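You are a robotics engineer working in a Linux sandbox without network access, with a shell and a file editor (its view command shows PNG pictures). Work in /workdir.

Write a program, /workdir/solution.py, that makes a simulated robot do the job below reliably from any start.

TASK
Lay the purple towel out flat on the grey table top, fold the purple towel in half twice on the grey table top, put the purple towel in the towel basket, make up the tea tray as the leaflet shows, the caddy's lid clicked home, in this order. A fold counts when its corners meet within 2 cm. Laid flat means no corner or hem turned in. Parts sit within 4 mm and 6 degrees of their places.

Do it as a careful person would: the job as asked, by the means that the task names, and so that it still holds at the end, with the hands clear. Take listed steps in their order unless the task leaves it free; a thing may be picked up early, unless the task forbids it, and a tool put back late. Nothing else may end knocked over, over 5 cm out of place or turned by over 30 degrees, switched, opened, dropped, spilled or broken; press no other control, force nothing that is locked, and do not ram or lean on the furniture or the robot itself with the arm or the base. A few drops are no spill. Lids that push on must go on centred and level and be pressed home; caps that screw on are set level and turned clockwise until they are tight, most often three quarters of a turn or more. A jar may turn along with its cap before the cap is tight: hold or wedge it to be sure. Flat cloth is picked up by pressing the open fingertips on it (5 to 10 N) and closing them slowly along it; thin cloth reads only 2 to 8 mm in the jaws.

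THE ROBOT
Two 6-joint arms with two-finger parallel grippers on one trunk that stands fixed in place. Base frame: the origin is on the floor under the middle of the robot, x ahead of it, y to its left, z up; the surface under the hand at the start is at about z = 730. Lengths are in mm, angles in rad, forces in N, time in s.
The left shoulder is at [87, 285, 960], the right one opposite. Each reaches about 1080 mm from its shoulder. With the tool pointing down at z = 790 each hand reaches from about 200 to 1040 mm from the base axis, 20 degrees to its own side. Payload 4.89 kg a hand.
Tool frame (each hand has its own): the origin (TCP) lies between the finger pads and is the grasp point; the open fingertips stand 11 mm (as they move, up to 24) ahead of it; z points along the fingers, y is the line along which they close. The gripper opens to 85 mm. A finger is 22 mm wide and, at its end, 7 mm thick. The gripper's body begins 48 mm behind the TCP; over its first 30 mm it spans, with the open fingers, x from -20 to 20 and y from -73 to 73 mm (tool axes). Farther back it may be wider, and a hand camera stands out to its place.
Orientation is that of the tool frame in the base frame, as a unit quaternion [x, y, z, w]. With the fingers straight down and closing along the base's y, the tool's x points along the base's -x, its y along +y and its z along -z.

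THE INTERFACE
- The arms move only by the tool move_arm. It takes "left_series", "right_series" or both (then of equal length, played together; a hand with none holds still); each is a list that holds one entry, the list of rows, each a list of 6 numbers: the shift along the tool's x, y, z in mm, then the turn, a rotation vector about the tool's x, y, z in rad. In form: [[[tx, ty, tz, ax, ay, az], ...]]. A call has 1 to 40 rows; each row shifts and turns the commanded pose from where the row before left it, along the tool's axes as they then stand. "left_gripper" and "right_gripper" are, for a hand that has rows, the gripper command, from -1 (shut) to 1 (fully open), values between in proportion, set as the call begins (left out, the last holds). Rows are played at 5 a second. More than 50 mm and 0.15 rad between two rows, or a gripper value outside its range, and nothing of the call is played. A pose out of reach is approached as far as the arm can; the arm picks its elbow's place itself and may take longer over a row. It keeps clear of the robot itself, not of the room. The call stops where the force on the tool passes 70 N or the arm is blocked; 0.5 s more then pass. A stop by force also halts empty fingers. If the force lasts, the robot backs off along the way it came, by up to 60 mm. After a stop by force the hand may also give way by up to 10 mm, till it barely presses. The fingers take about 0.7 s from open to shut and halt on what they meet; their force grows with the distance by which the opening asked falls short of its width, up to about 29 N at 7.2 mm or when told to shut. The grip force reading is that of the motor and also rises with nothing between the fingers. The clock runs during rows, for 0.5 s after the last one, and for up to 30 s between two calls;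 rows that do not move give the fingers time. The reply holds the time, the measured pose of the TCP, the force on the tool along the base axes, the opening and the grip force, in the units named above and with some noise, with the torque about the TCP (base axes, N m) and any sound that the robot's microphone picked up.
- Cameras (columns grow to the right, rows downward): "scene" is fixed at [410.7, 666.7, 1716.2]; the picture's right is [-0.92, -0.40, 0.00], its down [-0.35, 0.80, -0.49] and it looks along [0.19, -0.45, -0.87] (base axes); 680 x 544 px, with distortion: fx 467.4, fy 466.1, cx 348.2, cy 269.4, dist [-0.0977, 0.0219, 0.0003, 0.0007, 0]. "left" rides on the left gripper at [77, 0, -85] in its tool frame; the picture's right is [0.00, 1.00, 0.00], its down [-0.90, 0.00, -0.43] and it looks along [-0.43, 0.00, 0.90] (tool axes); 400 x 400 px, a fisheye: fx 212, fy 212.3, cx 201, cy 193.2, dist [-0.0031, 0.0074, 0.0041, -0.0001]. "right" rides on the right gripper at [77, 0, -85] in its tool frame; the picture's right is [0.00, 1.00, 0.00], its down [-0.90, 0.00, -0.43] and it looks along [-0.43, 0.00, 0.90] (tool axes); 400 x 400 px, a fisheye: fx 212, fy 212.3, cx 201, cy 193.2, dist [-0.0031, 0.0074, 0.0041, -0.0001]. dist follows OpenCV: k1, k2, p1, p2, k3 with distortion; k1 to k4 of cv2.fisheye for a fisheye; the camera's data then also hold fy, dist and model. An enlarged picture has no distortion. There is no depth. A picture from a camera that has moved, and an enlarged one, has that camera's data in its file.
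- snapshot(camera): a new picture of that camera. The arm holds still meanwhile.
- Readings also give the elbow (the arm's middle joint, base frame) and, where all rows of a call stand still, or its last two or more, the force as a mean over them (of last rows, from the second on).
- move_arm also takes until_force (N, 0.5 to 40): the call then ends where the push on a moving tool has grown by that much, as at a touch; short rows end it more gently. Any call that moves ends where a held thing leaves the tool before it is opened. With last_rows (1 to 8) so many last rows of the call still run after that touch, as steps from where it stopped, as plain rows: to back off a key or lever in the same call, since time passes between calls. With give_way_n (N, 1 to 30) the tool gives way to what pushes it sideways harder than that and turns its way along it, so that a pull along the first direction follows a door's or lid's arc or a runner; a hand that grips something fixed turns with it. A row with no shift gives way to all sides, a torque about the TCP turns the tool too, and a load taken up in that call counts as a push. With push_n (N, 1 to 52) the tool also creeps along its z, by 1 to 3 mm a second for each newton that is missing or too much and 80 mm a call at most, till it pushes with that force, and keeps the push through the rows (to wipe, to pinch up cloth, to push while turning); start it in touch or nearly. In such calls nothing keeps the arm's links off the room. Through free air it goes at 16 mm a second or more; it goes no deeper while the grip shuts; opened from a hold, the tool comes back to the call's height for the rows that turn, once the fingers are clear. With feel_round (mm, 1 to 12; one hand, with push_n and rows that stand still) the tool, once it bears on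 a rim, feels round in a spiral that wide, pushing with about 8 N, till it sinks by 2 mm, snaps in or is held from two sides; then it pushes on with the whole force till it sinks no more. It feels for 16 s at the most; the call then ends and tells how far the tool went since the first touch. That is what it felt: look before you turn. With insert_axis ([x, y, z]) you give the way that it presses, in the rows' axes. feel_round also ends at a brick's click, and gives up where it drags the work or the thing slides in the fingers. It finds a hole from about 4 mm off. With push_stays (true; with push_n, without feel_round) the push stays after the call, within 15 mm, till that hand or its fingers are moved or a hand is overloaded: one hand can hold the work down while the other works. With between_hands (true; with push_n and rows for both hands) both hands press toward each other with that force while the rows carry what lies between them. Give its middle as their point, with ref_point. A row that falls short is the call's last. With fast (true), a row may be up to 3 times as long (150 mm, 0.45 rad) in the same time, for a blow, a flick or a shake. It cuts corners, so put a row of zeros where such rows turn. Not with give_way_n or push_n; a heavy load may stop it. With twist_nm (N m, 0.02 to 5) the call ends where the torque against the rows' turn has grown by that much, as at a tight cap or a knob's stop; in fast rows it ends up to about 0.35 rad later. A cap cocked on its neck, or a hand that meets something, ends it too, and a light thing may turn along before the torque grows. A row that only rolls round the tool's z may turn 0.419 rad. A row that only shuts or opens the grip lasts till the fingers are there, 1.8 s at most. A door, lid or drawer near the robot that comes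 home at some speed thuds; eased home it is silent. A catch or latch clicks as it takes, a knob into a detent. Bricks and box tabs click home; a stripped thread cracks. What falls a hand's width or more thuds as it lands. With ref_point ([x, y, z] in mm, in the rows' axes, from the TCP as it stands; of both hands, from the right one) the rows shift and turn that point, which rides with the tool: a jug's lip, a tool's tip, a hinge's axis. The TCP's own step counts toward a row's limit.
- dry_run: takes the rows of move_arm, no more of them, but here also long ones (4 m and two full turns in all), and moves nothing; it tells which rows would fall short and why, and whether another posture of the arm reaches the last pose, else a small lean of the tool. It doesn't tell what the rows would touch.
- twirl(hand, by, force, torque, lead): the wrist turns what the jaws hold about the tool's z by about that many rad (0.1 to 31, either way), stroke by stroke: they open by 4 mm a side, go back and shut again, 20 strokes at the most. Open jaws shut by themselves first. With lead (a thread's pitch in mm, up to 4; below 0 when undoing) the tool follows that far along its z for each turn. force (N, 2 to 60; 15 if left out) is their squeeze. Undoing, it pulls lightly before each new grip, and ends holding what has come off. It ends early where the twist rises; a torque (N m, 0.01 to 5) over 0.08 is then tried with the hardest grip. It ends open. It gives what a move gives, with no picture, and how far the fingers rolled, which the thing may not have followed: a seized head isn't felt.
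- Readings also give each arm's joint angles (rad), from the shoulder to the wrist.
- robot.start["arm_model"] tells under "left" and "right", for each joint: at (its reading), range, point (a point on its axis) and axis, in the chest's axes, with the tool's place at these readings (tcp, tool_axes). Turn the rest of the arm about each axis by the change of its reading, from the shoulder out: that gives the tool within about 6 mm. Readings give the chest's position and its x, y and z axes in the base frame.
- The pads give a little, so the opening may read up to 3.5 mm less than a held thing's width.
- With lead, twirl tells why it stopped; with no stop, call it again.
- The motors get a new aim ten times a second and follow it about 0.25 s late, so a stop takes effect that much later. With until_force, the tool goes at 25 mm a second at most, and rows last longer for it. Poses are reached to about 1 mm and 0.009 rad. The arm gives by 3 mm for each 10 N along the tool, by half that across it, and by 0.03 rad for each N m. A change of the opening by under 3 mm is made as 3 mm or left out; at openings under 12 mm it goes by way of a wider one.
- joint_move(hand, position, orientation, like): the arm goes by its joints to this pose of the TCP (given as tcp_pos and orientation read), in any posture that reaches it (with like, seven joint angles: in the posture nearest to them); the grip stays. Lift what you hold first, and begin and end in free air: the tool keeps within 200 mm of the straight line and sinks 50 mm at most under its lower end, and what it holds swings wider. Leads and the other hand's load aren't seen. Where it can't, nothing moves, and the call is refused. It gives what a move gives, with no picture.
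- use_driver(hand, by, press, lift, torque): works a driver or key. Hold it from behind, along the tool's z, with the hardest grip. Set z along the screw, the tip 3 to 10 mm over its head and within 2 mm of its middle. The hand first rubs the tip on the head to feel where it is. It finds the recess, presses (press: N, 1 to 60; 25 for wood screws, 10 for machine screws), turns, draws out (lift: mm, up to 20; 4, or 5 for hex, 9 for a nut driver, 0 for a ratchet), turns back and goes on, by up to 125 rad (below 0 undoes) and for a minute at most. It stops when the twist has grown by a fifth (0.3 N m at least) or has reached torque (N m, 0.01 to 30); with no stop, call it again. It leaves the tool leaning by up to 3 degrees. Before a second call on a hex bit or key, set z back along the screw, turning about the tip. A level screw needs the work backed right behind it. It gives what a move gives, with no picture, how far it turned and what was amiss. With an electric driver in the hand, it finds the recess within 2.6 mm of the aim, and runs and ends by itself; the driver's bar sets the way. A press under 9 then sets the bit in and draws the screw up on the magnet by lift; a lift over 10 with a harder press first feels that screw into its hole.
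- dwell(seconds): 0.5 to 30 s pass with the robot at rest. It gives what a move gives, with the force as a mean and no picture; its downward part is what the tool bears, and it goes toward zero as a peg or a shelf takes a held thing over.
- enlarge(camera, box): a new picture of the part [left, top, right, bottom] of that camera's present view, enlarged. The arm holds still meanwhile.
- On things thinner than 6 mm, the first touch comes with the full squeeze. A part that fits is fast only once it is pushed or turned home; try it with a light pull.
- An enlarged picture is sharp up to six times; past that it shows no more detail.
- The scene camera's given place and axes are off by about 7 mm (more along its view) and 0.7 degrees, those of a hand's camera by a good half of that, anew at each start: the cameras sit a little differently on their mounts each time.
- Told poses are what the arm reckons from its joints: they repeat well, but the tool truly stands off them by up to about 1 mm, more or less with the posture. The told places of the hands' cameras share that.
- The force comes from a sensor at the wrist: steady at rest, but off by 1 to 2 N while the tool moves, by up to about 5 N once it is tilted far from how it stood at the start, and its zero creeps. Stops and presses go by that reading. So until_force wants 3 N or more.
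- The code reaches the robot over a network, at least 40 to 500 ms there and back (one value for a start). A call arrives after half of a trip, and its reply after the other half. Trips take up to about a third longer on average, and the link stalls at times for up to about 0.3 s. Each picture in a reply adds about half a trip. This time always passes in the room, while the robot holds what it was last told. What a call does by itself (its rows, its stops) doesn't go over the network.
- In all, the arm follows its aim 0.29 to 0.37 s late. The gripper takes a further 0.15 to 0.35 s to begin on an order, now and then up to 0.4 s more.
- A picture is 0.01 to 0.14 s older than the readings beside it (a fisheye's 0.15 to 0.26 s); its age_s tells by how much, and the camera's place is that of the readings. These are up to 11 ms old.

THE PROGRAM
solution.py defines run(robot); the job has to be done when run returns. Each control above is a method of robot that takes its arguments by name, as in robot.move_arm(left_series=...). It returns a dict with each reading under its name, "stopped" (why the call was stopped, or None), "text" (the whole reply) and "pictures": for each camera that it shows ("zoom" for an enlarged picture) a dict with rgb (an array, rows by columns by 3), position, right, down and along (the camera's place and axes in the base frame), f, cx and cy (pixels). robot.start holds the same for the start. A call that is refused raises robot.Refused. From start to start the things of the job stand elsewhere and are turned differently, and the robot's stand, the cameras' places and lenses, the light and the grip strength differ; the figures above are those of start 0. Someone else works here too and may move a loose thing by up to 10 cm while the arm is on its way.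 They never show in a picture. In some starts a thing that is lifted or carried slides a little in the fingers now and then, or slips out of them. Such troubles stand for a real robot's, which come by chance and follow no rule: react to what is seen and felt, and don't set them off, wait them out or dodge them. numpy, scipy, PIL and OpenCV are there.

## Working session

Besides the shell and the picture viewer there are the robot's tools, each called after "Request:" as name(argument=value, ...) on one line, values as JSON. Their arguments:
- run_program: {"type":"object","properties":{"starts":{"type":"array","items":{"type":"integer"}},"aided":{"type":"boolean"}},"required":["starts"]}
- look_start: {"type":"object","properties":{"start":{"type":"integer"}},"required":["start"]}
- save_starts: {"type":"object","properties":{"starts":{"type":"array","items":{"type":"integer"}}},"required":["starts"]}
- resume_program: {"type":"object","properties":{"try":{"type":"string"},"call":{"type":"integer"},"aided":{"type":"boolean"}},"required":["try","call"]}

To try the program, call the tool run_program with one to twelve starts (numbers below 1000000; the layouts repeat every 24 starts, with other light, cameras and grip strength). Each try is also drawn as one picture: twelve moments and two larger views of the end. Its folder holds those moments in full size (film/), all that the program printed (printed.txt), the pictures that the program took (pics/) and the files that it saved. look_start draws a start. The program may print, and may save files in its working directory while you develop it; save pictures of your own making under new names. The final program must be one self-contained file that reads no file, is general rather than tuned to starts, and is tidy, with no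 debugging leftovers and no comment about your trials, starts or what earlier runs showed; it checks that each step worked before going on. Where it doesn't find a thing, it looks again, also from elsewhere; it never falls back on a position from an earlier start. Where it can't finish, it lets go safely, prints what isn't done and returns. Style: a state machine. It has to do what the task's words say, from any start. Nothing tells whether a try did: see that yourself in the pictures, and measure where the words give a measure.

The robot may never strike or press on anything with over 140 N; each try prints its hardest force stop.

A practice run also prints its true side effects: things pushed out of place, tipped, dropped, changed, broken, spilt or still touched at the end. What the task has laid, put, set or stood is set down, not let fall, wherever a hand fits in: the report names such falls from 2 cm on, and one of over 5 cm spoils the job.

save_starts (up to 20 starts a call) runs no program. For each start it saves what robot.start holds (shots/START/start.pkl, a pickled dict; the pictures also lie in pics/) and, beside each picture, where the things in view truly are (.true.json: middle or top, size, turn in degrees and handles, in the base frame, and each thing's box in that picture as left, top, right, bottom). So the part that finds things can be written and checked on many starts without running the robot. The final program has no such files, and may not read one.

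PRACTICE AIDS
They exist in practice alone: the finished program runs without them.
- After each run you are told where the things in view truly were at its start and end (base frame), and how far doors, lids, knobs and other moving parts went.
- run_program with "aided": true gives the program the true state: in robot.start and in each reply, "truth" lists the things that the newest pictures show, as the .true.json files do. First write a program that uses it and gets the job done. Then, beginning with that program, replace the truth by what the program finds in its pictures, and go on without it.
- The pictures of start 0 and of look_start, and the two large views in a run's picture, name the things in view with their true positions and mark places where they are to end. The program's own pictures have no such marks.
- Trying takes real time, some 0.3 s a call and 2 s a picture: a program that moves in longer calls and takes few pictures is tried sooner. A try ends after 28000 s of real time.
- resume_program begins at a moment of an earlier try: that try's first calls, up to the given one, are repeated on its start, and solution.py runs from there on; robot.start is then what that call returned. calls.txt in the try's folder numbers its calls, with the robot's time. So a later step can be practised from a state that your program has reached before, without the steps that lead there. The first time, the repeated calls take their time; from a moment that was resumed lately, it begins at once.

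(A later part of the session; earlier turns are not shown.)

```bash
cd /workdir && cat src/a_geometry.py src/a2_view.py
```

```text
"""Fold the purple towel into its basket, then make up the tea tray.

Lengths are in mm and angles in degrees, in the robot's base frame. A tool pose
is [x, y, z, yaw, lean, roll]: with all angles zero the fingers point straight
down and close along y. Lean tips them toward the yawed x, roll toward the yawed y.
"""
from collections import Counter
from dataclasses import dataclass
from itertools import chain, product

import cv2
import numpy as np
from scipy.optimize import least_squares
from scipy.spatial.transform import Rotation

SIDES = ("left", "right")
OTHER = {"left": "right", "right": "left"}
UP = np.array([0.0, 0.0, 1.0])
TOOL_DOWN = np.diag([-1.0, 1.0, -1.0])
CAMERA_ON_TOOL = np.array([77.0, 0.0, -85.0])
FULL_OPEN = 85.0
TABLE_Z = 730.0
TABLE_LENGTH = 1360.0
TABLE_MARGIN = 10.0


class Trouble(Exception):
    """A step did not work and has to be tried afresh."""


class Slip(Trouble):
    """The hand felt something leave its fingers."""


class Replan(Trouble):
    """A step has to be planned anew, but what is known of the table still holds."""


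# ---------------------------------------------------------------- geometry

def unit(vector):
    vector = np.asarray(vector, float)
    return vector / max(np.linalg.norm(vector), 1e-9)


def distance(a, b):
    return float(np.linalg.norm(np.asarray(a, float)[:2] - np.asarray(b, float)[:2]))


def heading(angle):
    angle = np.radians(angle)
    return np.stack([np.cos(angle), np.sin(angle)], -1)


def bearing(vector):
    return float(np.degrees(np.arctan2(vector[1], vector[0])))


def wrap(angle, period=360.0):
    return (angle + period / 2) % period - period / 2


def turned(points, angle):
    """Points (x, y or x, y, z) turned about the vertical."""
    points = np.array(points, float)
    cos, sin = heading(angle)
    points[..., :2] = points[..., :2] @ np.array([[cos, sin], [-sin, cos]])
    return points


def at_height(points, z):
    points = np.asarray(points, float)[..., :2]
    return np.concatenate([points, np.broadcast_to(z, points.shape[:-1])[..., None]], -1)


def segment_gap(points, a, b):
    """Distance of points from the line segment a-b, in plan."""
    offsets = np.asarray(points, float)[..., :2] - a[:2]
    along = b[:2] - a[:2]
    share = np.clip(offsets @ along / max(along @ along, 1e-9), 0, 1)
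    return np.linalg.norm(offsets - share[..., None] * along, axis=-1)


def box_gap(points, centre, yaw, half):
    """Distance of points from a rectangle, in plan; negative inside."""
    excess = np.abs(turned(np.asarray(points, float)[..., :2] - centre[:2], -yaw)) - half
    return np.linalg.norm(np.maximum(excess, 0), axis=-1) + np.minimum(excess.max(-1), 0)


def rotation(vector):
    return cv2.Rodrigues(np.array(vector, float))[0]


def tool_axes(pose):
    yaw, lean, roll = np.radians(pose[3:])
    return rotation([0, 0, yaw]) @ rotation([roll, -lean, 0]) @ TOOL_DOWN


def pose_from(position, axes):
    fingers = axes[:, 2]
    tilt = unit(fingers[:2]) * np.arccos(np.clip(-fingers[2], -1, 1))
    upright = rotation([-tilt[1], tilt[0], 0]) @ axes @ TOOL_DOWN
    yaw = bearing(upright[:2, 0])
    return np.array([*position, yaw, *np.degrees(turned(tilt, -yaw))])


def shifted(pose, shift):
    return np.concatenate([pose[:3] + shift, pose[3:]])


def with_height(pose, z):
    return shifted(pose, UP * (z - pose[2]))


def backed_off(pose, length):
    return shifted(pose, -length * tool_axes(pose)[:, 2])


def carried(pose, start, end):
    """A pose moved along with a thing that goes from one place (x, y, z, yaw) to another."""
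    turn = end[3] - start[3]
    return np.array([*(end[:3] + turned(pose[:3] - start[:3], turn)), pose[3] + turn, *pose[4:]])


def local_point(place, offset):
    """A point given in a thing's own frame, in the base frame."""
    return place[:3] + turned(offset, place[3])


def tips_ahead(width):
    """How far the fingertips stand ahead of the TCP at an opening."""
    return float(np.interp(width, [0, 20, 40, 60, 85], [24, 23.5, 21.5, 18, 11]))


def tip_pose(tip, width, yaw, lean=0.0, roll=0.0):
    """The tool pose that puts the middle of the fingertips at a point."""
    return backed_off(np.array([*tip, yaw, lean, roll], float), tips_ahead(width))


def gripper_points(width):
    """Points on the gripper's hull, in tool axes."""
    half, tip = width / 2, tips_ahead(width)
    rows = [(11, half + 1, tip), (11, half + 7, tip), (8, half + 14, tip - 6),
            (11, half + 7, tip - 20), (8, half + 14, tip - 22), (13, half + 14, tip - 40),
            (15, half + 33, tip - 45), (15, (half + 105) / 2, tip - 68), (15, 71, tip - 88),
            (20, 20, -48), (38, 20, -100), (20, 38, -100), (45, 20, -170), (20, 45, -170)]
    points = [(sx * x, sy * y, z) for x, y, z in rows for sx in (-1, 0, 1) for sy in (-1, 1)]
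    camera = [(63, -93), (85, -82), (100, -110), (-31, -83), (-57, -83)]
    return np.array(points + [(x, y, z) for x, z in camera for y in (-19, 0, 19)], float)


# ------------------------------------------------------------------ pictures

# Colours as a range of hue and a least saturation, both taken against the table's grey.
COLOURS = {"purple": (-100, -35, 0.15), "red": (-30, 15, 0.14), "clay": (5, 32, 0.18),
           "copper": (32, 60, 0.22), "warm": (10, 110, 0.16), "yellow": (55, 110, 0.16),
           "green": (120, 205, 0.11)}
# Greys as a greatest saturation; steel takes on some colour from what it mirrors.
GREYS = {"plain": 0.17, "steel": 0.3}


class View:
    """A picture with its camera, corrected for how the camera sits on its mount."""

    def __init__(self, picture, mount=np.zeros(6), grey=None):
        self.picture = picture
        self.rgb = np.asarray(picture["rgb"])
        axes = np.array([picture["right"], picture["down"], picture["along"]], float).T
        self.position = picture["position"] + axes @ mount[:3]
        self.axes = axes @ rotation(np.radians(mount[3:]))
        self.focal = np.array([picture["f"], picture.get("fy", picture["f"])], float)
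        self.middle = np.array([picture["cx"], picture["cy"]], float)
        self.fisheye = picture["dist"] if picture.get("model") == "fisheye" else None
        self.tones = np.log(cv2.GaussianBlur(self.rgb.astype(np.float32), (0, 0), 0.8) + 12)
        self.grey = self._commonest_grey() if grey is None else grey
        self.masks = {}

    def _commonest_grey(self):
        tones = self.tones.reshape(-1, 3)
        tones = tones[tones[:, 1] > np.median(tones[:, 1]) - 0.3]
        tints = -np.diff(tones, axis=1)
        tint = np.array([0.05, 0.09])
        for window in (0.22, 0.12, 0.06, 0.04):
            apart = np.linalg.norm(tints - tint, axis=1)
            near = apart <= max(window, apart.min())
            tint = np.median(tints[near], 0)
        return np.median(tones[near, 1]) + np.array([tint[0], 0, -tint[1]])

    def mask(self, colour):
        """Where the picture has one of COLOURS or GREYS, is "dark", or has "no ..." of these."""
        if colour not in self.masks:
            red, green, blue = np.moveaxis(self.tones - self.grey, -1, 0)
            saturation = np.hypot(red - green, green - blue)
            if colour.startswith("no "):
                found = self.mask(colour[3:]) == 0
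            elif colour == "dark":
                found = green < -0.55
            elif colour in GREYS:
                found = saturation < GREYS[colour]
            else:
                first, last, least = COLOURS[colour]
                hue = np.degrees(np.arctan2(green - blue, red - green))
                found = ((hue - first) % 360 < last - first) & (saturation > least)
            self.masks[colour] = found.astype(np.float32)
        return self.masks[colour]

    def project(self, points):
        local = (np.asarray(points, float) - self.position) @ self.axes
        if self.fisheye is None:
            return local[..., :2] / np.maximum(local[..., 2:], 1e-3) * self.focal + self.middle
        off_axis = np.linalg.norm(local[..., :2], axis=-1, keepdims=True) + 1e-9
        angle = np.arctan2(off_axis, local[..., 2:])
        bent = angle * np.polyval([*self.fisheye[::-1], 1], angle ** 2)
        return local[..., :2] / off_axis * bent * self.focal + self.middle

    def sample(self, image, points):
        """An image's values where points appear in it; zero outside of it."""
        pixels = self.project(points).astype(np.float32).reshape(-1, points.shape[-2], 2)
        image = np.asarray(image, np.float32)
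        values = [cv2.remap(image, pixels[first:first + 30000], None, cv2.INTER_LINEAR)
                  for first in range(0, len(pixels), 30000)]
        return np.concatenate(values).reshape(points.shape[:-1] + image.shape[2:])

    def shows(self, points, margin=2):
        pixels = self.project(points)
        return np.all((pixels > margin) & (pixels < self.rgb.shape[0] - 1 - margin), -1)

    def share(self, colour, points):
        """The share of points that have a colour; zero unless half of them are in view."""
        seen = self.shows(points).sum(-1)
        having = self.sample(self.mask(colour), points).sum(-1)
        return np.where(2 * seen >= points.shape[-2], having / np.maximum(seen, 1), 0)

    def edge_strength(self, points, normals, blur, signed=False):
        """How clearly the picture changes (if signed: brightens) along the normals, up to 1."""
        ahead, behind = points + normals * blur, points - normals * blur
        step = self.sample(self.tones, ahead) - self.sample(self.tones, behind)
        step = step.mean(-1) if signed else np.linalg.norm(step, axis=-1)
        return step / (np.abs(step) + 0.2) * self.shows(ahead) * self.shows(behind)

    def fit(self, shape, place, span, turn_span=0.0, depth_span=4.0):
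        """Move a shape's outline onto the picture's edges, coarse to fine. A place is (x, y, z, yaw).

        Gives the place at its first height, how clear the edges are, and how much
        farther along the line of sight the outline's size says that it is.
        """
        outline = shape.outline
        lift = UP * outline[0, :, 2].mean()
        middle, yaw, depth = place[:3] + lift, place[3], 0.0
        sight = np.linalg.norm(middle - self.position)
        pixel = sight / self.focal[0]
        size = np.linalg.norm(outline[0, :, :2], axis=-1).max()
        step = min(span / 4, 1.2 + size / 100)
        while True:
            turn_step, depth_step = np.degrees(step / size), step * sight / size / 2
            grid = np.meshgrid(ticks(span, step), ticks(span, step))
            middles = middle + at_height(np.stack(grid, -1).reshape(-1, 2), 0.0)
            trials = []
            for turn, deeper in product(yaw + ticks(turn_span, turn_step),
                                        depth + ticks(depth_span, depth_step)):
                points, normals = turned(outline, turn)
                origins = middles + (middles - self.position) * deeper / sight - lift
                scores = self.edge_strength(points + origins[:, None], normals,
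                                            max(step * 0.7, pixel), shape.signed).mean(-1)
                trials.append((scores.max(), tuple(middles[scores.argmax()]), turn, deeper))
            score, middle, yaw, depth = max(trials)
            if step < 0.2:
                break
            span, turn_span, depth_span = step, min(turn_step, turn_span), min(depth_step, depth_span)
            step /= 2.5
        points, normals = turned(outline, yaw)
        points = points + middle + (middle - self.position) * depth / sight - lift
        clutter = self.edge_strength(points, turned(normals, 90), pixel, shape.signed).mean()
        return np.array([*(middle - lift), yaw]), score - clutter, depth

    def find(self, shape, centre, radius, count=1):
        """The best places of a shape round a point (x, y, z of its foot), with their scores."""
        grid = np.meshgrid(*[ticks(radius, shape.spacing)] * 2)
        spots = centre[:3] + at_height(np.stack(grid, -1).reshape(-1, 2), 0.0)
        spots = spots[self.shows(spots + UP * shape.outline[0, :, 2].mean())]
        found = []
        for yaw in np.arange(0, shape.period or 1, shape.turn_step or 1):
            left, merit = spots, np.ones(len(spots))
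            for colour, points, least in shape.patches:
                if len(left):
                    share = self.share(colour, turned(points, yaw) + left[:, None])
                    left, merit = left[share >= least], (merit * np.minimum(share / least, 1.25))[share >= least]
            if len(left):
                points, normals = turned(shape.outline, yaw)
                merit *= self.edge_strength(points + left[:, None], normals,
                                            shape.spacing * 0.6, shape.signed).mean(-1)
                found += [(value, *spot, yaw) for value, spot in zip(merit, left)]
        found = np.array(sorted(found, reverse=True)).reshape(-1, 5)[:, 1:]
        results = []
        while len(found) and len(results) < count + 2:
            place, score, _ = self.fit(shape, found[0], shape.spacing * 1.2, shape.turn_step)
            results.append((place, score))
            found = found[(np.linalg.norm(found[:, :2] - found[0, :2], axis=1) > shape.spacing * 2.5)
                          | (np.abs(wrap(found[:, 3] - found[0, 3])) > 45)]
        best = []
        for place, score in sorted(results, key=lambda result: -result[1]):
            if score > shape.least_score and all(distance(place, other) > 40 for other, _ in best):
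                best.append((place, score))
        return best[:count]


def ticks(span, step):
    count = np.ceil(span / step - 1e-6)
    return np.linspace(-span, span, int(2 * count + 1))


def circle(radius, z, centre=(0, 0), count=48):
    """An outline: points and the normals at them."""
    normals = at_height(heading(np.arange(count) * 360 / count), 0.0)
    return np.array([normals * radius + [*centre, z], normals])


def rectangle(half, z, centre=(0, 0), spacing=8.0, corner=3.0):
    sides = []
    for quarter in range(4):
        depth, length = half[quarter % 2], half[1 - quarter % 2] - corner
        along = np.linspace(-length, length, int(2 * length / spacing) + 2)
        sides.append(turned([[(depth, y, z) for y in along], [(1, 0, 0)] * len(along)], 90 * quarter))
    outline = joined(*sides)
    outline[0, :, :2] += centre
    return outline


def dark_ring(inner, outer, z, centre):
    inside = circle(inner, z, centre, 24)
    return joined(np.array([inside[0], -inside[1]]), circle(outer, z, centre, 24))


def joined(*outlines):
    return np.concatenate(outlines, 1)


def ring(inner, outer, z, count=24):
    """Points spread evenly over a level ring or disc."""
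    order = np.arange(count)
    radii = np.sqrt(inner ** 2 + (outer ** 2 - inner ** 2) * (order + 0.5) / count)
    return at_height(heading(order * 137.5) * radii[:, None], z)


def line(start, end, count=8):
    return np.linspace(start, end, count, dtype=float)


@dataclass
class Shape:
    """How a thing looks from above: its edges, and patches of (colour, points, least share)."""

    outline: np.ndarray
    patches: list
    signed: bool = False
    least_score: float = 0.25
    spacing: float = 4.0
    period: float = 0.0
    turn_step: float = 0.0
```

```bash
cd /workdir && cat src/a3_things.py src/a4_world.py
```

```text
# -------------------------------------------------------------------- things
# Each thing is described in its own frame: the origin is the middle of its foot.

TRAY_HALF = np.array([120.0, 90.0])
TRAY_FLOOR = 8.0
BASKET_HALF = np.array([105.0, 105.0])
TEAPOT_SEAT, CADDY_SEAT, SWEET_SEAT = (-45, 22), (66, 42), (-62, -60)
CUP_SEATS = ((15, -50), (80, -35))
TOWEL_SIDE = 316.0
LEAFLET_WIDTH = 420.0
HANDLE = line((0, -56, 44), (0, -82, 55))
SPOUT = line((-50, 0, 45), (-60, 0, 55), 3)

SHAPES = {
    "teapot": Shape(joined(circle(27.8, 60), circle(31, 60, count=24)),
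                    [("clay", ring(31, 39, 52), 0.55), ("dark", ring(0, 22, 60), 0.5)]),
    "strainer": Shape(joined(circle(23.6, 38), circle(31.2, 38)),
                      [("dark", ring(12, 22, 38), 0.15), ("steel", ring(0, 30, 38), 0.85),
                       ("no dark", ring(25.5, 29.5, 38), 0.6), ("no green", ring(0, 22, 38), 0.7)]),
    "teapot lid": Shape(circle(29, 8),
                        [("clay", ring(0, 25, 10), 0.8), ("no clay", ring(34, 40, 8), 0.7)]),
    "caddy": Shape(joined(circle(22.2, 64.5), circle(24.8, 64.5, count=24)),
                   [("dark", ring(0, 18, 64), 0.8), ("no warm", ring(0, 18, 64), 0.6),
                    ("warm", circle(27.5, 50, count=24)[0], 0.12)]),
    "inner lid": Shape(joined(circle(25, 8), circle(6.3, 17.5, count=24)),
                       [("yellow", ring(0, 4, 16, 8), 0.6), ("steel", ring(12, 22, 8), 0.7)]),
    "outer lid": Shape(circle(28.7, 31),
                       [("warm", ring(0, 25, 31), 0.6), ("copper", ring(0, 26, 31), 0.2),
                        ("no clay", ring(0, 25, 31), 0.6), ("no warm", ring(40, 46, 20), 0.5)]),
    "cup": Shape(joined(circle(24.8, 56), circle(27.5, 56, count=24)),
                 [("green", ring(17, 26, 56), 0.6), ("no warm", circle(27.5, 50, count=24)[0], 0.92)]),
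    "sweet": Shape(rectangle((40, 10), 17, spacing=4),
                   [("yellow", line((-36, 0, 17), (-28, 0, 17), 3), 0.6),
                    ("yellow", line((28, 0, 17), (36, 0, 17), 3), 0.6),
                    ("no yellow", line((-16, 0, 17), (16, 0, 17)), 0.7),
                    ("no yellow", rectangle((54, 25), 10, spacing=20)[0], 0.7)],
                   period=180, turn_step=8),
    "tray": Shape(joined(rectangle(TRAY_HALF, 20, spacing=12),
                         dark_ring(29.2, 33.6, 10, TEAPOT_SEAT), dark_ring(29.8, 34.2, 10, CADDY_SEAT),
                         *[dark_ring(19.2, 23.5, 10, seat) for seat in CUP_SEATS]),
                  [("red", rectangle(TRAY_HALF - 8, 14, spacing=120, corner=25)[0], 0.55),
                   ("red", rectangle(TRAY_HALF - 6, 16, spacing=30)[0], 0.55),
                   ("no red", rectangle(TRAY_HALF + 12, 16, spacing=30)[0], 0.85)],
                  signed=True, least_score=0.2, spacing=8, period=360, turn_step=4),
    "basket": Shape(joined(rectangle(BASKET_HALF, 28, corner=20),
                           rectangle(BASKET_HALF - 4, 28, corner=20)),
                    [("warm", rectangle(BASKET_HALF - 12, 20, spacing=120, corner=15)[0], 0.85),
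                     ("yellow", ring(0, 90, 4), 0.5),
                     ("no warm", rectangle(BASKET_HALF + 14, 20, spacing=30)[0], 0.7)],
                    least_score=0.15, spacing=8, period=90, turn_step=4.5),
}


BRACKETS = joined(rectangle((45.3, 14.9), 2, spacing=4), rectangle((41, 10.9), 2, spacing=4) * [[[1]], [[-1]]])
SHAPES.update({
    "full basket": Shape(SHAPES["basket"].outline,
                         [("purple", ring(0, 60, 20, 8), 0.3),
                          ("warm", rectangle(BASKET_HALF - 6, 24, spacing=30)[0], 0.4),
                          ("no warm", rectangle(BASKET_HALF + 14, 20, spacing=30)[0], 0.7)],
                         least_score=0.12, spacing=8, period=90, turn_step=4.5),
    "large ring": Shape(dark_ring(29.5, 33.9, 2, (0, 0)), [], signed=True),
    "small ring": Shape(dark_ring(19.2, 23.5, 2, (0, 0)), [], signed=True),
    "brackets": Shape(BRACKETS[:, np.abs(BRACKETS[0, :, 0]) > 22], [], signed=True, least_score=0.15),
})


@dataclass
class Build:
    """A part's bulk as upright discs (x, y, radius, height), and how the fingers hold it."""

    discs: list
    tip_z: float
    width: float

    def fills(self, opening):
        return abs(opening - self.width) < min(5.0, 0.6 * self.width)


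BUILDS = {
    "teapot": Build([(0, 0, 45, 52), (0, 0, 32, 60), (-54, 0, 11, 62),
                     (0, -54, 11, 54), (0, -66, 12, 60), (0, -77, 13, 66)], 46, 5.7),
    "strainer": Build([(0, 0, 32, 38)], 34, 62),
    "teapot lid": Build([(0, 0, 29, 14), (0, 0, 9, 29)], 19, 15.6),
    "caddy": Build([(0, 0, 29, 64)], 30, 58),
    "inner lid": Build([(0, 0, 25, 8), (0, 0, 7, 18)], 9, 12.9),
    "outer lid": Build([(0, 0, 29, 31)], 15, 56.7),
    "cup": Build([(0, 0, 28, 56)], 36, 55),
    "sweet": Build([(x, 0, 12.5, 17) for x in (-30, -15, 0, 15, 30)], 9, 20),
}


@dataclass
class Step:
    """A step of the leaflet: what goes where on the tray, how high, and into what."""

    kind: str
    seat: tuple
    z: float
    socket: str
    socket_z: float = TRAY_FLOOR


LEAFLET = [
    Step("teapot", TEAPOT_SEAT, TRAY_FLOOR, "large ring"),
    Step("strainer", TEAPOT_SEAT, 32, "teapot"),
    Step("teapot lid", TEAPOT_SEAT, 63, "strainer", 32),
    Step("caddy", CADDY_SEAT, TRAY_FLOOR, "large ring"),
    Step("inner lid", CADDY_SEAT, 66, "caddy"),
    Step("outer lid", CADDY_SEAT, 58, "inner lid", 66),
    Step("cup", CUP_SEATS[0], TRAY_FLOOR, "small ring"),
    Step("cup", CUP_SEATS[1], TRAY_FLOOR, "small ring"),
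    Step("sweet", SWEET_SEAT, TRAY_FLOOR, "brackets"),
]


def teapot_yaw(view, place):
    """The turn at which handle and spout lie on clay, or None."""
    yaws = np.arange(360.0)
    handle, spout = (view.share("clay", np.array([turned(points, yaw) for yaw in yaws]) + place[:3])
                     for points in (HANDLE, SPOUT))
    best = yaws[np.argmax(handle + 0.4 * spout)]
    weights = handle ** 2 * (np.abs(wrap(yaws - best)) < 25)
    if weights.max() < 0.4:
        return None
    return best + np.average(wrap(yaws - best), weights=weights)


def sweet_yaw(view, place):
    """The turn at which the label's first and densest character lies toward -x."""
    across = np.linspace(-5, 5, 9)
    patch = np.concatenate([line((-20, y, 17), (-12, y, 17)) for y in across])
    light = [view.sample(view.tones, turned(patch, yaw) + place[:3]).mean()
             for yaw in (place[3], place[3] + 180)]
    return place[3] + 180 * int(np.argmin(light))


def spot(view, kind, centre, radius, count=1):
    """Where things of a kind stand round a point: a list of (place, score)."""
    found = []
    for place, score in view.find(SHAPES[kind], centre, radius, count):
        yaw = {"teapot": teapot_yaw, "sweet": sweet_yaw}.get(kind, lambda *_: place[3])(view, place)
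        if yaw is not None:
            found.append((np.array([*place[:3], wrap(yaw)]), score))
    return found


def confirm(view, kind, place, span=8.0, turn_span=0.0):
    """The exact place of a thing that is expected close to a place, or None."""
    shape = SHAPES[kind]
    place, score, _ = view.fit(shape, place, span, turn_span)
    for colour, points, least in shape.patches[:1]:
        if view.share(colour, local_point(place, points)) < 0.7 * least:
            return None
    return place if score > shape.least_score else None


def towel_outline(view, centre, z, tray):
    """The outline of the largest purple patch and whether all of it is in view."""
    axis = ticks(330, 1.5)
    points = at_height(np.stack(np.meshgrid(axis, axis), -1) + centre[:2], z)
    purple = (view.sample(view.mask("purple"), points) > 0.5) & (box_gap(points, tray, tray[3], TRAY_HALF) > 0)
    purple = cv2.morphologyEx(purple.astype(np.uint8), cv2.MORPH_CLOSE, np.ones((5, 5), np.uint8))
    contours, _ = cv2.findContours(purple, cv2.RETR_EXTERNAL, cv2.CHAIN_APPROX_NONE)
    contour = max(contours, key=cv2.contourArea, default=None)
    if contour is None or cv2.contourArea(contour) * 1.5 ** 2 < 60 ** 2:
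        return None, False
    outline = points[contour[:, 0, 1], contour[:, 0, 0]]
    return outline[:, :2], bool(view.shows(outline, 4).all())


def area(outline):
    return cv2.contourArea(outline.astype(np.float32))


def depth_inside(outline, points):
    """How far points lie inside an outline; negative outside."""
    contour = outline.astype(np.float32)
    return np.array([cv2.pointPolygonTest(contour, (float(x), float(y)), True) for x, y in points])


# --------------------------------------------------------------------- world

@dataclass(eq=False)
class Part:
    kind: str
    place: np.ndarray
    step: Step = None

    def discs(self):
        discs = np.array(BUILDS[self.kind].discs, float)
        discs[:, :2] = turned(discs[:, :2], self.place[3]) + self.place[:2]
        discs[:, 3] += self.place[2]
        return discs


def wall_discs(place, half, height):
    points = local_point(place, rectangle(half - 1.5, height, spacing=6, corner=0)[0])
    return np.insert(points, 2, 3.5, axis=1)


class World:
    """Where everything was last seen."""

    def __init__(self):
        self.front = self.left = self.right = None
        self.leaflet = self.tray = self.basket = self.towel = None
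        self.parts = []

    def loose_parts(self):
        return [part for part in self.parts if part.step is None]

    def seated(self, step):
        return next((part for part in self.parts if part.step is step), None)

    def top_parts(self):
        """The seated parts that nothing covers."""
        return list({step.seat: self.seated(step) for step in LEAFLET if self.seated(step)}.values())

    def set_tray(self, place):
        """Note the tray's place; what is seated on it goes along."""
        for part in self.parts:
            if part.step is not None:
                part.place = carried(part.place, self.tray, place)
        self.tray = place

    def seat(self, step):
        return np.array([*local_point(self.tray, (*step.seat, step.z)), self.tray[3]])

    def towel_discs(self):
        low, high = self.towel.min(0), self.towel.max(0)
        grid = np.mgrid[low[0]:high[0]:20, low[1]:high[1]:20].reshape(2, -1).T
        return np.array([(*point, 14, TABLE_Z + min(30 + depth, 58))
                         for point, depth in zip(grid, depth_inside(self.towel, grid)) if depth > 4]).reshape(-1, 4)

    def discs(self, without=None):
        """Everything on the table as upright discs (x, y, radius, top), but for a part or the "towel"."""
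        discs = [wall_discs(self.tray, TRAY_HALF, 20), wall_discs(self.basket, BASKET_HALF, 28)]
        discs += [part.discs() for part in self.parts if part is not without]
        if self.towel is not None and without != "towel":
            discs.append(self.towel_discs())
        return np.concatenate(discs)

    def clearance(self, discs, pose, width):
        """The gripper's least gap to the discs, the table and the leaflet; height counts triple."""
        points = pose[:3] + gripper_points(width) @ tool_axes(pose).T
        discs = discs[np.linalg.norm(discs[:, :2] - pose[:2], axis=1) < 260]
        beside = np.linalg.norm(points[:, None, :2] - discs[:, :2], axis=-1) - discs[:, 2]
        gap = np.maximum(beside, 3 * (points[:, None, 2] - discs[:, 3])).min(initial=99)
        return min(gap, 3 * (points[:, 2].min() - TABLE_Z), self.leaflet_gap(points).min(),
                   points[:, 1].min() - self.right + 30)

    def leaflet_gap(self, points):
        """How far points are before or beside the leaflet, which leans back."""
        x, y, z = turned(points - self.leaflet[:3], -self.leaflet[3]).T
        return np.maximum(0.45 * z - x - 4, np.abs(y) - LEAFLET_WIDTH / 2 - 12)

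    def room(self, discs, spots):
        """How much bare table there is round each spot."""
        gaps = (np.linalg.norm(spots[:, None, :2] - discs[:, :2], axis=-1) - discs[:, 2]).min(1)
        return np.min([gaps, box_gap(spots, self.tray, self.tray[3], TRAY_HALF),
                       box_gap(spots, self.basket, self.basket[3], BASKET_HALF), self.border_gap(spots)], 0)

    def border_gap(self, points):
        """How far points are from the leaflet's foot and, generously, from the table's edges."""
        x, y = points[:, 0], points[:, 1]
        edges = np.min([x - self.front, self.left - y, y - self.right], 0)
        return np.minimum(edges + 18, self.leaflet_gap(at_height(points, TABLE_Z)))
```

```bash
cd /workdir && cat src/b_rig.py src/c_survey.py
```

```text
# -------------------------------------------------------------------- robot

class Arm:
    """What one arm can reach without changing its posture."""

    ROLL_LIMIT = 166.0

    def __init__(self, side, start):
        model = start["arm_model"][side]
        point, axis = np.array(model["point"]), np.array(model["axis"])
        across = axis[1]

        def in_plane(vector):
            return np.linalg.norm(vector - across * (vector @ across))

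        self.base = point[0] + start["chest position"]
        self.offset = (point[5] - point[0]) @ across
        self.span = in_plane(point[3] - point[1]) + in_plane(point[4] - point[3])
        self.wrist_link = abs((point[6] - point[5]) @ axis[5])
        self.hand_length = abs((model["tcp"] - point[5]) @ axis[6])
        self.right_limit = -520.0

    def posture(self, pose):
        """The forearm's far end, the normal of the arm's plane and the wrist's roll."""
        axes = tool_axes(pose)
        wrist = pose[:3] - self.hand_length * axes[:, 2] - self.base
        sine = np.clip(self.offset / np.hypot(*wrist[:2]), -1, 1)
        across = at_height(heading(bearing(wrist) - np.degrees(np.arcsin(sine)) + 90), 0.0)
        outward = unit(np.cross(axes[:, 2], across))
        roll = np.degrees(np.arctan2(-axes[:, 1] @ outward, -axes[:, 0] @ outward))
        return wrist - self.wrist_link * outward - self.offset * across, across, roll

    def reaches(self, pose, spare=10.0):
        forearm, across, roll = self.posture(pose)
        return bool(178 < np.linalg.norm(forearm) < self.span - spare
                    and abs(roll) < self.ROLL_LIMIT
                    and abs(tool_axes(pose)[:, 2] @ across) < 0.85
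                    and self.base[1] + forearm[1] > self.right_limit)

    def within(self, pose):
        """The pose, drawn in toward the shoulder as far as the arm is too short for it."""
        inward = at_height(unit(self.base[:2] - pose[:2]), 0.0)
        while np.linalg.norm(self.posture(pose)[0]) > self.span - 6 and distance(pose, self.base) > 400:
            pose = shifted(pose, inward * 3)
        return pose

    def unwound(self, pose):
        """The same pose, its yaw counted the way the wrist gets there."""
        _, across, roll = self.posture(pose)
        natural = bearing(across) - 90 + roll
        pose = np.array(pose, float)
        pose[3] = natural + wrap(pose[3] - natural)
        return pose


class Rig:
    """Moves, grips and pictures, in poses of the base frame."""

    SAFE_Z = 885.0
    VIEW_BIAS = 5.0

    def __init__(self, robot):
        self.robot = robot
        self.reading = robot.start
        self.snaps = 0
        self.arms = {side: Arm(side, robot.start) for side in SIDES}
        self.lenses = {side: robot.start["pictures"][side] for side in SIDES}
        self.mounts = {side: np.zeros(6) for side in SIDES}
        self.greys = {side: None for side in SIDES}
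        self.rest_poses = {"left": np.array([370.0, 520, 1020, 0, 0, 0]),
                           "right": np.array([370.0, -380, 1020, 0, 0, 0])}
        self.camera_axes = {side: tool_axes(self.pose(side)).T @ View(self.lenses[side]).axes
                            for side in SIDES}

    def pose(self, side):
        axes = Rotation.from_quat(self.reading[side + "_orientation"]).as_matrix()
        return self.arms[side].unwound(pose_from(self.reading[side + "_tcp_pos"], axes))

    def width(self, side):
        return self.reading[side + "_grip_width"]

    def force(self, side):
        return np.array(self.reading[side + "_contact_force"])

    def move(self, paths, speed=220.0, grip=None, wait=0, **options):
        """Lead each hand through its poses, in step. True if a touch ended the move."""
        paths = {side: [self.arms[side].within(pose) for pose in poses] for side, poses in paths.items()}
        for _ in range(2):
            if self._play(paths, speed, grip, wait, options):
                return True
            paths = {side: poses[-1:] for side, poses in paths.items()
                     if poses and np.linalg.norm(self.pose(side)[:3] - poses[-1][:3]) > 20}
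            if not paths or "push_n" in options:
                return False
            NOTE("ASTRAY", {side: (self.pose(side), poses[-1]) for side, poses in paths.items()})
        raise Trouble(f"the {min(paths)} hand fell short of its goal")

    def _play(self, paths, speed, grip, wait, options):
        tracks = {side: [self.pose(side)] for side in paths}
        for goals in zip(*paths.values()):
            legs = {side: self.arms[side].unwound(goal) - tracks[side][-1]
                    for side, goal in zip(paths, goals)}
            count = max(max(np.linalg.norm(leg[:3]) * 5 / speed,
                            (abs(leg[3]) + np.linalg.norm(leg[4:])) / 8, 1)
                        for leg in legs.values())
            count = int(np.ceil(count))
            for side, leg in legs.items():
                origin = tracks[side][-1]
                tracks[side] += [origin + leg * (i + 1) / count for i in range(count)]
        series = {side: self._rows(track) + [[0.0] * 6] * wait for side, track in tracks.items()}
        for first in range(0, len(next(iter(series.values()))), 40):
            call = dict(options)
            for side, rows in series.items():
                call[side + "_series"] = [rows[first:first + 40]]
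                if grip is not None:
                    call[side + "_gripper"] = float(np.clip(2 * grip / FULL_OPEN - 1, -1, 1))
            self.reading = self.robot.move_arm(**call)
            self.snaps += "heard: snap" in self.reading["text"]
            stopped = self.reading["stopped"]
            if stopped and "until_force" in options and "as was asked" in stopped:
                return True
            if stopped:
                raise (Slip if "left the tool" in stopped else Trouble)(stopped)
        return False

    @staticmethod
    def _rows(track):
        rows = []
        for here, there in zip(track, track[1:]):
            axes = tool_axes(here)
            turn = Rotation.from_matrix(axes.T @ tool_axes(there)).as_rotvec()
            rows.append([float(v) for v in (*(axes.T @ (there[:3] - here[:3])), *turn)])
        return rows

    def go(self, side, *poses, **options):
        return self.move({side: list(poses)}, **options)

    def grip(self, sides, width, wait=3, **options):
        self.move({side: [] for side in sides}, grip=width, wait=wait, **options)

    def settle(self, side, pose):
        """Take out what is left between the hand and a pose close by."""
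        for _ in range(2):
            error = self.pose(side) - self.arms[side].unwound(pose)
            if np.linalg.norm(error[:3]) < 0.35 and np.abs(error[3:]).max() < 0.25:
                break
            self.go(side, pose, wait=1)

    def travel(self, goals, **options):
        """Take empty hands to poses, passing over everything on the table."""
        paths = {}
        for side, goal in goals.items():
            here = self.pose(side)
            paths[side] = [with_height(here, max(here[2], self.SAFE_Z)),
                           with_height(goal, max(goal[2], self.SAFE_Z)), goal]
        self.move(paths, **options)

    def rest(self, *sides):
        away = {side: self.rest_poses[side] for side in sides
                if np.linalg.norm(self.pose(side)[:3] - self.rest_poses[side][:3]) > 30}
        if away:
            self.travel(away)

    def withdraw(self):
        """Ease the fingers of a low hand open and draw it out upward."""
        for side in SIDES:
            pose = self.pose(side)
            if pose[2] < self.SAFE_Z - 5:
                self.grip([side], self.width(side) + 12)
                pose = backed_off(pose, 25)
                self.go(side, pose, with_height(pose, self.SAFE_Z + 25), speed=100)

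    def make_way(self, side, *poses):
        """Send the other hand to its rest if it is near where this one is going."""
        other = self.pose(OTHER[side])
        sign = 1 if side == "left" else -1
        if min(sign * (pose[1] - other[1]) for pose in (self.pose(side), *poses)) < 420:
            self.rest(OTHER[side])

    def view_pose(self, side, target, height, offset=(0.0, 0.0)):
        """A pose whose camera looks on a point from as nearly above as the arm allows."""
        arm = self.arms[side]
        inward = np.sign(self.rest_poses[side][1] * 0.5 - target[1])
        steps = [(back, aside) for back in range(0, 440, 30) for aside in range(0, 330, 40)]
        for back, aside in sorted(steps, key=lambda step: np.hypot(*step)):
            aside *= inward
            camera = np.array([target[0] - back + offset[0], target[1] + aside + offset[1],
                               TABLE_Z + height])
            lean, roll = np.degrees(np.arctan2(target[:2] - camera[:2], height))
            pose = np.array([*camera, 0, lean - self.VIEW_BIAS, roll / 2])
            pose = shifted(pose, -tool_axes(pose) @ CAMERA_ON_TOOL)
            if arm.reaches(pose):
                return pose
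        raise Trouble("no place to look from")

    def picture(self, side, target, radius):
        """An enlarged picture of what lies within a radius of a point."""
        pose = self.pose(side)
        axes = tool_axes(pose)
        lens = View(self.lenses[side])
        lens.position, lens.axes = pose[:3] + axes @ CAMERA_ON_TOOL, axes @ self.camera_axes[side]
        middle = lens.project(target)
        size = lens.rgb.shape[0]
        half = lens.focal[0] * np.arctan(radius / np.linalg.norm(target - lens.position))
        half = int(np.clip(half, size / 12, size / 3))
        left, top = (int(v) for v in np.clip(middle - half, 0, size - 2 * half))
        reply = self.robot.enlarge(camera=side, box=[left, top, left + 2 * half, top + 2 * half])
        return self.view(side, reply["pictures"]["zoom"])

    def view(self, side, picture):
        return View(picture, self.mounts[side], self.greys[side])

    def nearer(self, point):
        return min(SIDES, key=lambda side: distance(self.arms[side].base, point))

    def look(self, side, target, radius, height, offset=(0.0, 0.0)):
        target = at_height(target, TABLE_Z + 15)
        pose = self.view_pose(side, target, height, offset)
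        self.make_way(side, pose)
        self.travel({side: pose}, grip=FULL_OPEN, wait=2)
        return self.picture(side, target, radius)


# -------------------------------------------------------------------- survey

class Surveyor:
    """Finds the table and the things on it with the hands' cameras."""

    ROUND_KINDS = ("cup", "caddy", "outer lid", "teapot lid", "strainer", "inner lid")

    def __init__(self, rig, world):
        self.rig, self.world = rig, world
        self.calibrated = set()

    def find_table(self):
        """Learn the table's grey and find its front and left edges; the rest follows from its size."""
        for side, y in (("right", -180), ("left", 320)):
            self.rig.greys[side] = None
            self.rig.greys[side] = self.rig.look(side, np.array([760, y]), 190, 420).grey
        for target in ((540, 660), (540, 520), (540, 800), (640, 660), (440, 660)):
            view = self.rig.look("left", np.array(target), 230, 430)
            across = ticks(230, 1.0)
            front = self._edge(view, [line((x, target[1] - 200, TABLE_Z), (x, target[1] - 90, TABLE_Z), 20)
                                      for x in target[0] + across], np.array([1, 0, 0]))
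            if front is None:
                continue
            left = self._edge(view, [line((front[0] + 20, y, TABLE_Z), (front[0] + 150, y, TABLE_Z), 20)
                                     for y in target[1] + across], np.array([0, -1, 0]))
            if left is not None:
                self.world.front, self.world.left = front[0] + TABLE_MARGIN, left[1] - TABLE_MARGIN
                self.world.right = left[1] - TABLE_LENGTH + TABLE_MARGIN
                self.rig.arms["right"].right_limit = self.world.right + 30
                return
        raise Trouble("the table's corner was not found")

    @staticmethod
    def _edge(view, lines, inward):
        lines = np.array(lines)
        bare = [view.share("plain", lines + inward * depth) * view.share("no dark", lines + inward * depth)
                for depth in (4, 9, -4, -9)]
        scores = view.edge_strength(lines, inward, 1.5).mean(-1) * (np.mean(bare[:2], 0) - np.mean(bare[2:], 0))
        return lines[scores.argmax(), 0] if scores.max() > 0.15 else None

    def sweep(self, nudge):
        """Pictures of the whole table, as (hand, picture, target)."""
        world, shots = self.world, []
        for column, y in enumerate(np.linspace(world.left - 140, world.right + 140, 5)):
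            side = "left" if y > 0 else "right"
            for depth in (130, 400)[::1 if column % 2 == 0 else -1]:
                target = np.array([world.front + depth, y, TABLE_Z])
                view = self.rig.look(side, target, 215, 420 - abs(nudge), (0, nudge))
                shots.append((side, view.picture, target))
        return shots

    def find_leaflet(self, shots):
        """The middle and turn of the standing leaflet's foot: a long, bright edge at the back."""
        world, found = self.world, []
        views = [self.rig.view(side, picture) for side, picture, _ in shots]
        grid = at_height(np.stack(np.meshgrid(ticks(110, 2), ticks(600, 6), indexing="ij"), -1), TABLE_Z)
        for yaw in ticks(10, 1):
            points = turned(grid, yaw) + [world.front + 510, (world.left + world.right) / 2, 0]
            edges = sum(view.edge_strength(points, turned((1, 0, 0), yaw), 3, True) for view in views)
            edges = edges / np.maximum(sum(view.shows(points) for view in views), 1)
            scores = cv2.blur(edges, (int(LEAFLET_WIDTH / 6), 1), borderType=cv2.BORDER_CONSTANT)
            found.append((scores.max(), *points.reshape(-1, 3)[scores.argmax()], yaw))
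        score, *place = max(found)
        NOTE("leaflet", score, np.array(place))
        return np.array(place) if score > 0.2 else None

    def candidates(self, shots, kinds, z=TABLE_Z):
        """Every likely sighting on the table as (score, kind, place), best first."""
        world, found = self.world, []
        for side, picture, target in shots:
            view = self.rig.view(side, picture)
            for kind in kinds:
                for place, score in spot(view, kind, at_height(target, z), 250, 2):
                    if 0 < place[0] - world.front < 570 and world.right < place[1] < world.left:
                        found.append((score, kind, place))
        return sorted(found, key=lambda sighting: -sighting[0])

    def calibrate(self, side, sightings):
        """Learn how a camera sits on its hand by seeing one part from several sides."""
        arm = self.rig.arms[side]
        stations = [(0, 0, 0, 875), (90, 40, -60, 875), (150, 20, 50, 875), (-90, 0, 0, 875), (-60, 30, 0, 1040)]

        def poses(place):
            found = []
            for yaw, x, y, z in stations:
                choices = (np.array([*(place[:2] + turned((x + dx, y + dy), yaw)), z, yaw, 0, 0])
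                           for dx, dy in ((0, 0), (0, 70), (0, -70), (70, 0), (70, 70), (70, -70)))
                found += [pose for pose in choices if arm.reaches(pose)][:1]
            return found

        ranked = sorted((sighting for sighting in sightings if sighting[0] > 0.45),
                        key=lambda sighting: -len(poses(sighting[2])))
        for _, kind, place in ranked[:3]:
            seen = []
            for pose in poses(place):
                self.rig.make_way(side, pose)
                self.rig.travel({side: pose}, wait=3)
                middle = place[:3] + UP * SHAPES[kind].outline[0, :, 2].mean()
                view = View(self.rig.picture(side, middle, 60).picture)
                fitted, score, depth = view.fit(SHAPES[kind], place, 20, depth_span=12)
                if score > 0.25:
                    point = at_height(fitted, middle[2])
                    seen.append((view, point + unit(point - view.position) * depth))
            if len(seen) >= 3:
                mount, misfit = self._solve_mount(seen, middle[2])
                if misfit < 3:
                    self.rig.mounts[side] = mount
                    self.calibrated.add(side)
                    return
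        raise Trouble(f"the {side} camera could not be calibrated")

    @staticmethod
    def _solve_mount(seen, z):
        def misfits(unknowns):
            mount, point = unknowns[:6], at_height(unknowns[6:], z)
            parts = [mount[:3] / 4.0, mount[3:] / 0.45]
            for view, sighted in seen:
                measured = (sighted - view.position) @ view.axes
                expected = ((point - view.position) @ view.axes - mount[:3]) @ rotation(np.radians(mount[3:]))
                far = np.linalg.norm(expected)
                parts += [(unit(measured) * far - expected) / 0.4, [(np.linalg.norm(measured) / far - 1) / 0.012]]
            return np.concatenate(parts)

        result = least_squares(misfits, [0] * 6 + list(seen[0][1][:2]), loss="soft_l1")
        return result.x[:6], np.abs(result.fun[6:]).max()

    def survey(self):
        """Find the tray, the basket, the towel and all loose parts. Gives the kinds not found."""
        world, shots = self.world, []
        if world.front is None:
            self.find_table()
        for nudge in (0, 90):
            shots += self.sweep(nudge)
            for side in set(SIDES) - self.calibrated:
                self.calibrate(side, self.candidates(shots, self.ROUND_KINDS))
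            missing = self._read(shots)
            if not missing:
                break
        if {"leaflet", "tray", "basket"} & set(missing):
            raise Trouble("not found: " + ", ".join(missing))
        return missing

    def _read(self, shots):
        world = self.world
        world.leaflet = self.find_leaflet(shots)
        if world.leaflet is None:
            return ["leaflet"]
        trays = self.candidates(shots, ["tray"])
        baskets = self.candidates(shots, ["basket"]) or self.candidates(shots, ["full basket"])
        NOTE("trays", [round(t[0], 2) for t in trays], "baskets", [round(t[0], 2) for t in baskets])
        if not (trays and baskets):
            return ["basket" if trays else "tray"]
        if not world.top_parts() or distance(trays[0][2], world.tray) > 8:
            world.set_tray(trays[0][2])
        world.basket = baskets[0][2]
        outlines = [towel_outline(self.rig.view(side, picture), target, TABLE_Z + 8, world.tray)[0]
                    for side, picture, target in shots]
        world.towel = max((outline for outline in outlines if outline is not None), key=area, default=None)
        world.parts = [part for part in world.parts if part.step is not None]
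        wanted = [step.kind for step in LEAFLET if not world.seated(step)]
        for z, on_tray in ((TABLE_Z, False), (TABLE_Z + TRAY_FLOOR, True)):
            for score, kind, place in self.candidates(shots, set(wanted), z):
                if (kind in wanted and score > (0.5 if on_tray else 0.36)
                        and (box_gap(place, world.tray, world.tray[3], TRAY_HALF) < 0) == on_tray
                        and all(distance(place, part.place) > 36 for part in world.parts)):
                    world.parts.append(Part(kind, place))
                    wanted.remove(kind)
        return wanted + ["towel"] * (world.towel is None)

    def measure(self, kind, place):
        """The exact place of the tray or the basket, from a close look."""
        view = self.rig.look(self.rig.nearer(place), place, 170, 310)
        found = confirm(view, kind, place, 12, 3)
        if found is None:
            raise Trouble(f"the {kind} is not where it was")
        return found

    def check_seat(self, part):
        """See that a part which nothing covers sits in its place; if not, it counts as loose again."""
        seat = self.world.seat(part.step)
        view = self.rig.look(self.rig.nearer(seat), part.place, 115 if part.kind == "teapot" else 80, 250)
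        found = confirm(view, part.kind, part.place, 8, 8 * (part.kind == "sweet"))
        KEEP_PART(view, part, part.place, found)
        if found is None:
            self.world.parts.remove(part)
            raise Trouble(f"the {part.kind} is not in its place")
        if part.kind == "teapot":
            found[3] = teapot_yaw(view, found) or found[3]
        askew = abs(wrap(found[3] - seat[3])) if part.kind in UNROUND else 0
        NOTE("check", part.kind, found[:2] - part.place[:2], askew)
        if distance(found, part.place) > 3 or askew > 4.5:
            part.place, part.step = found, None
            raise Replan(f"the {part.kind} sits too far off its place")
```

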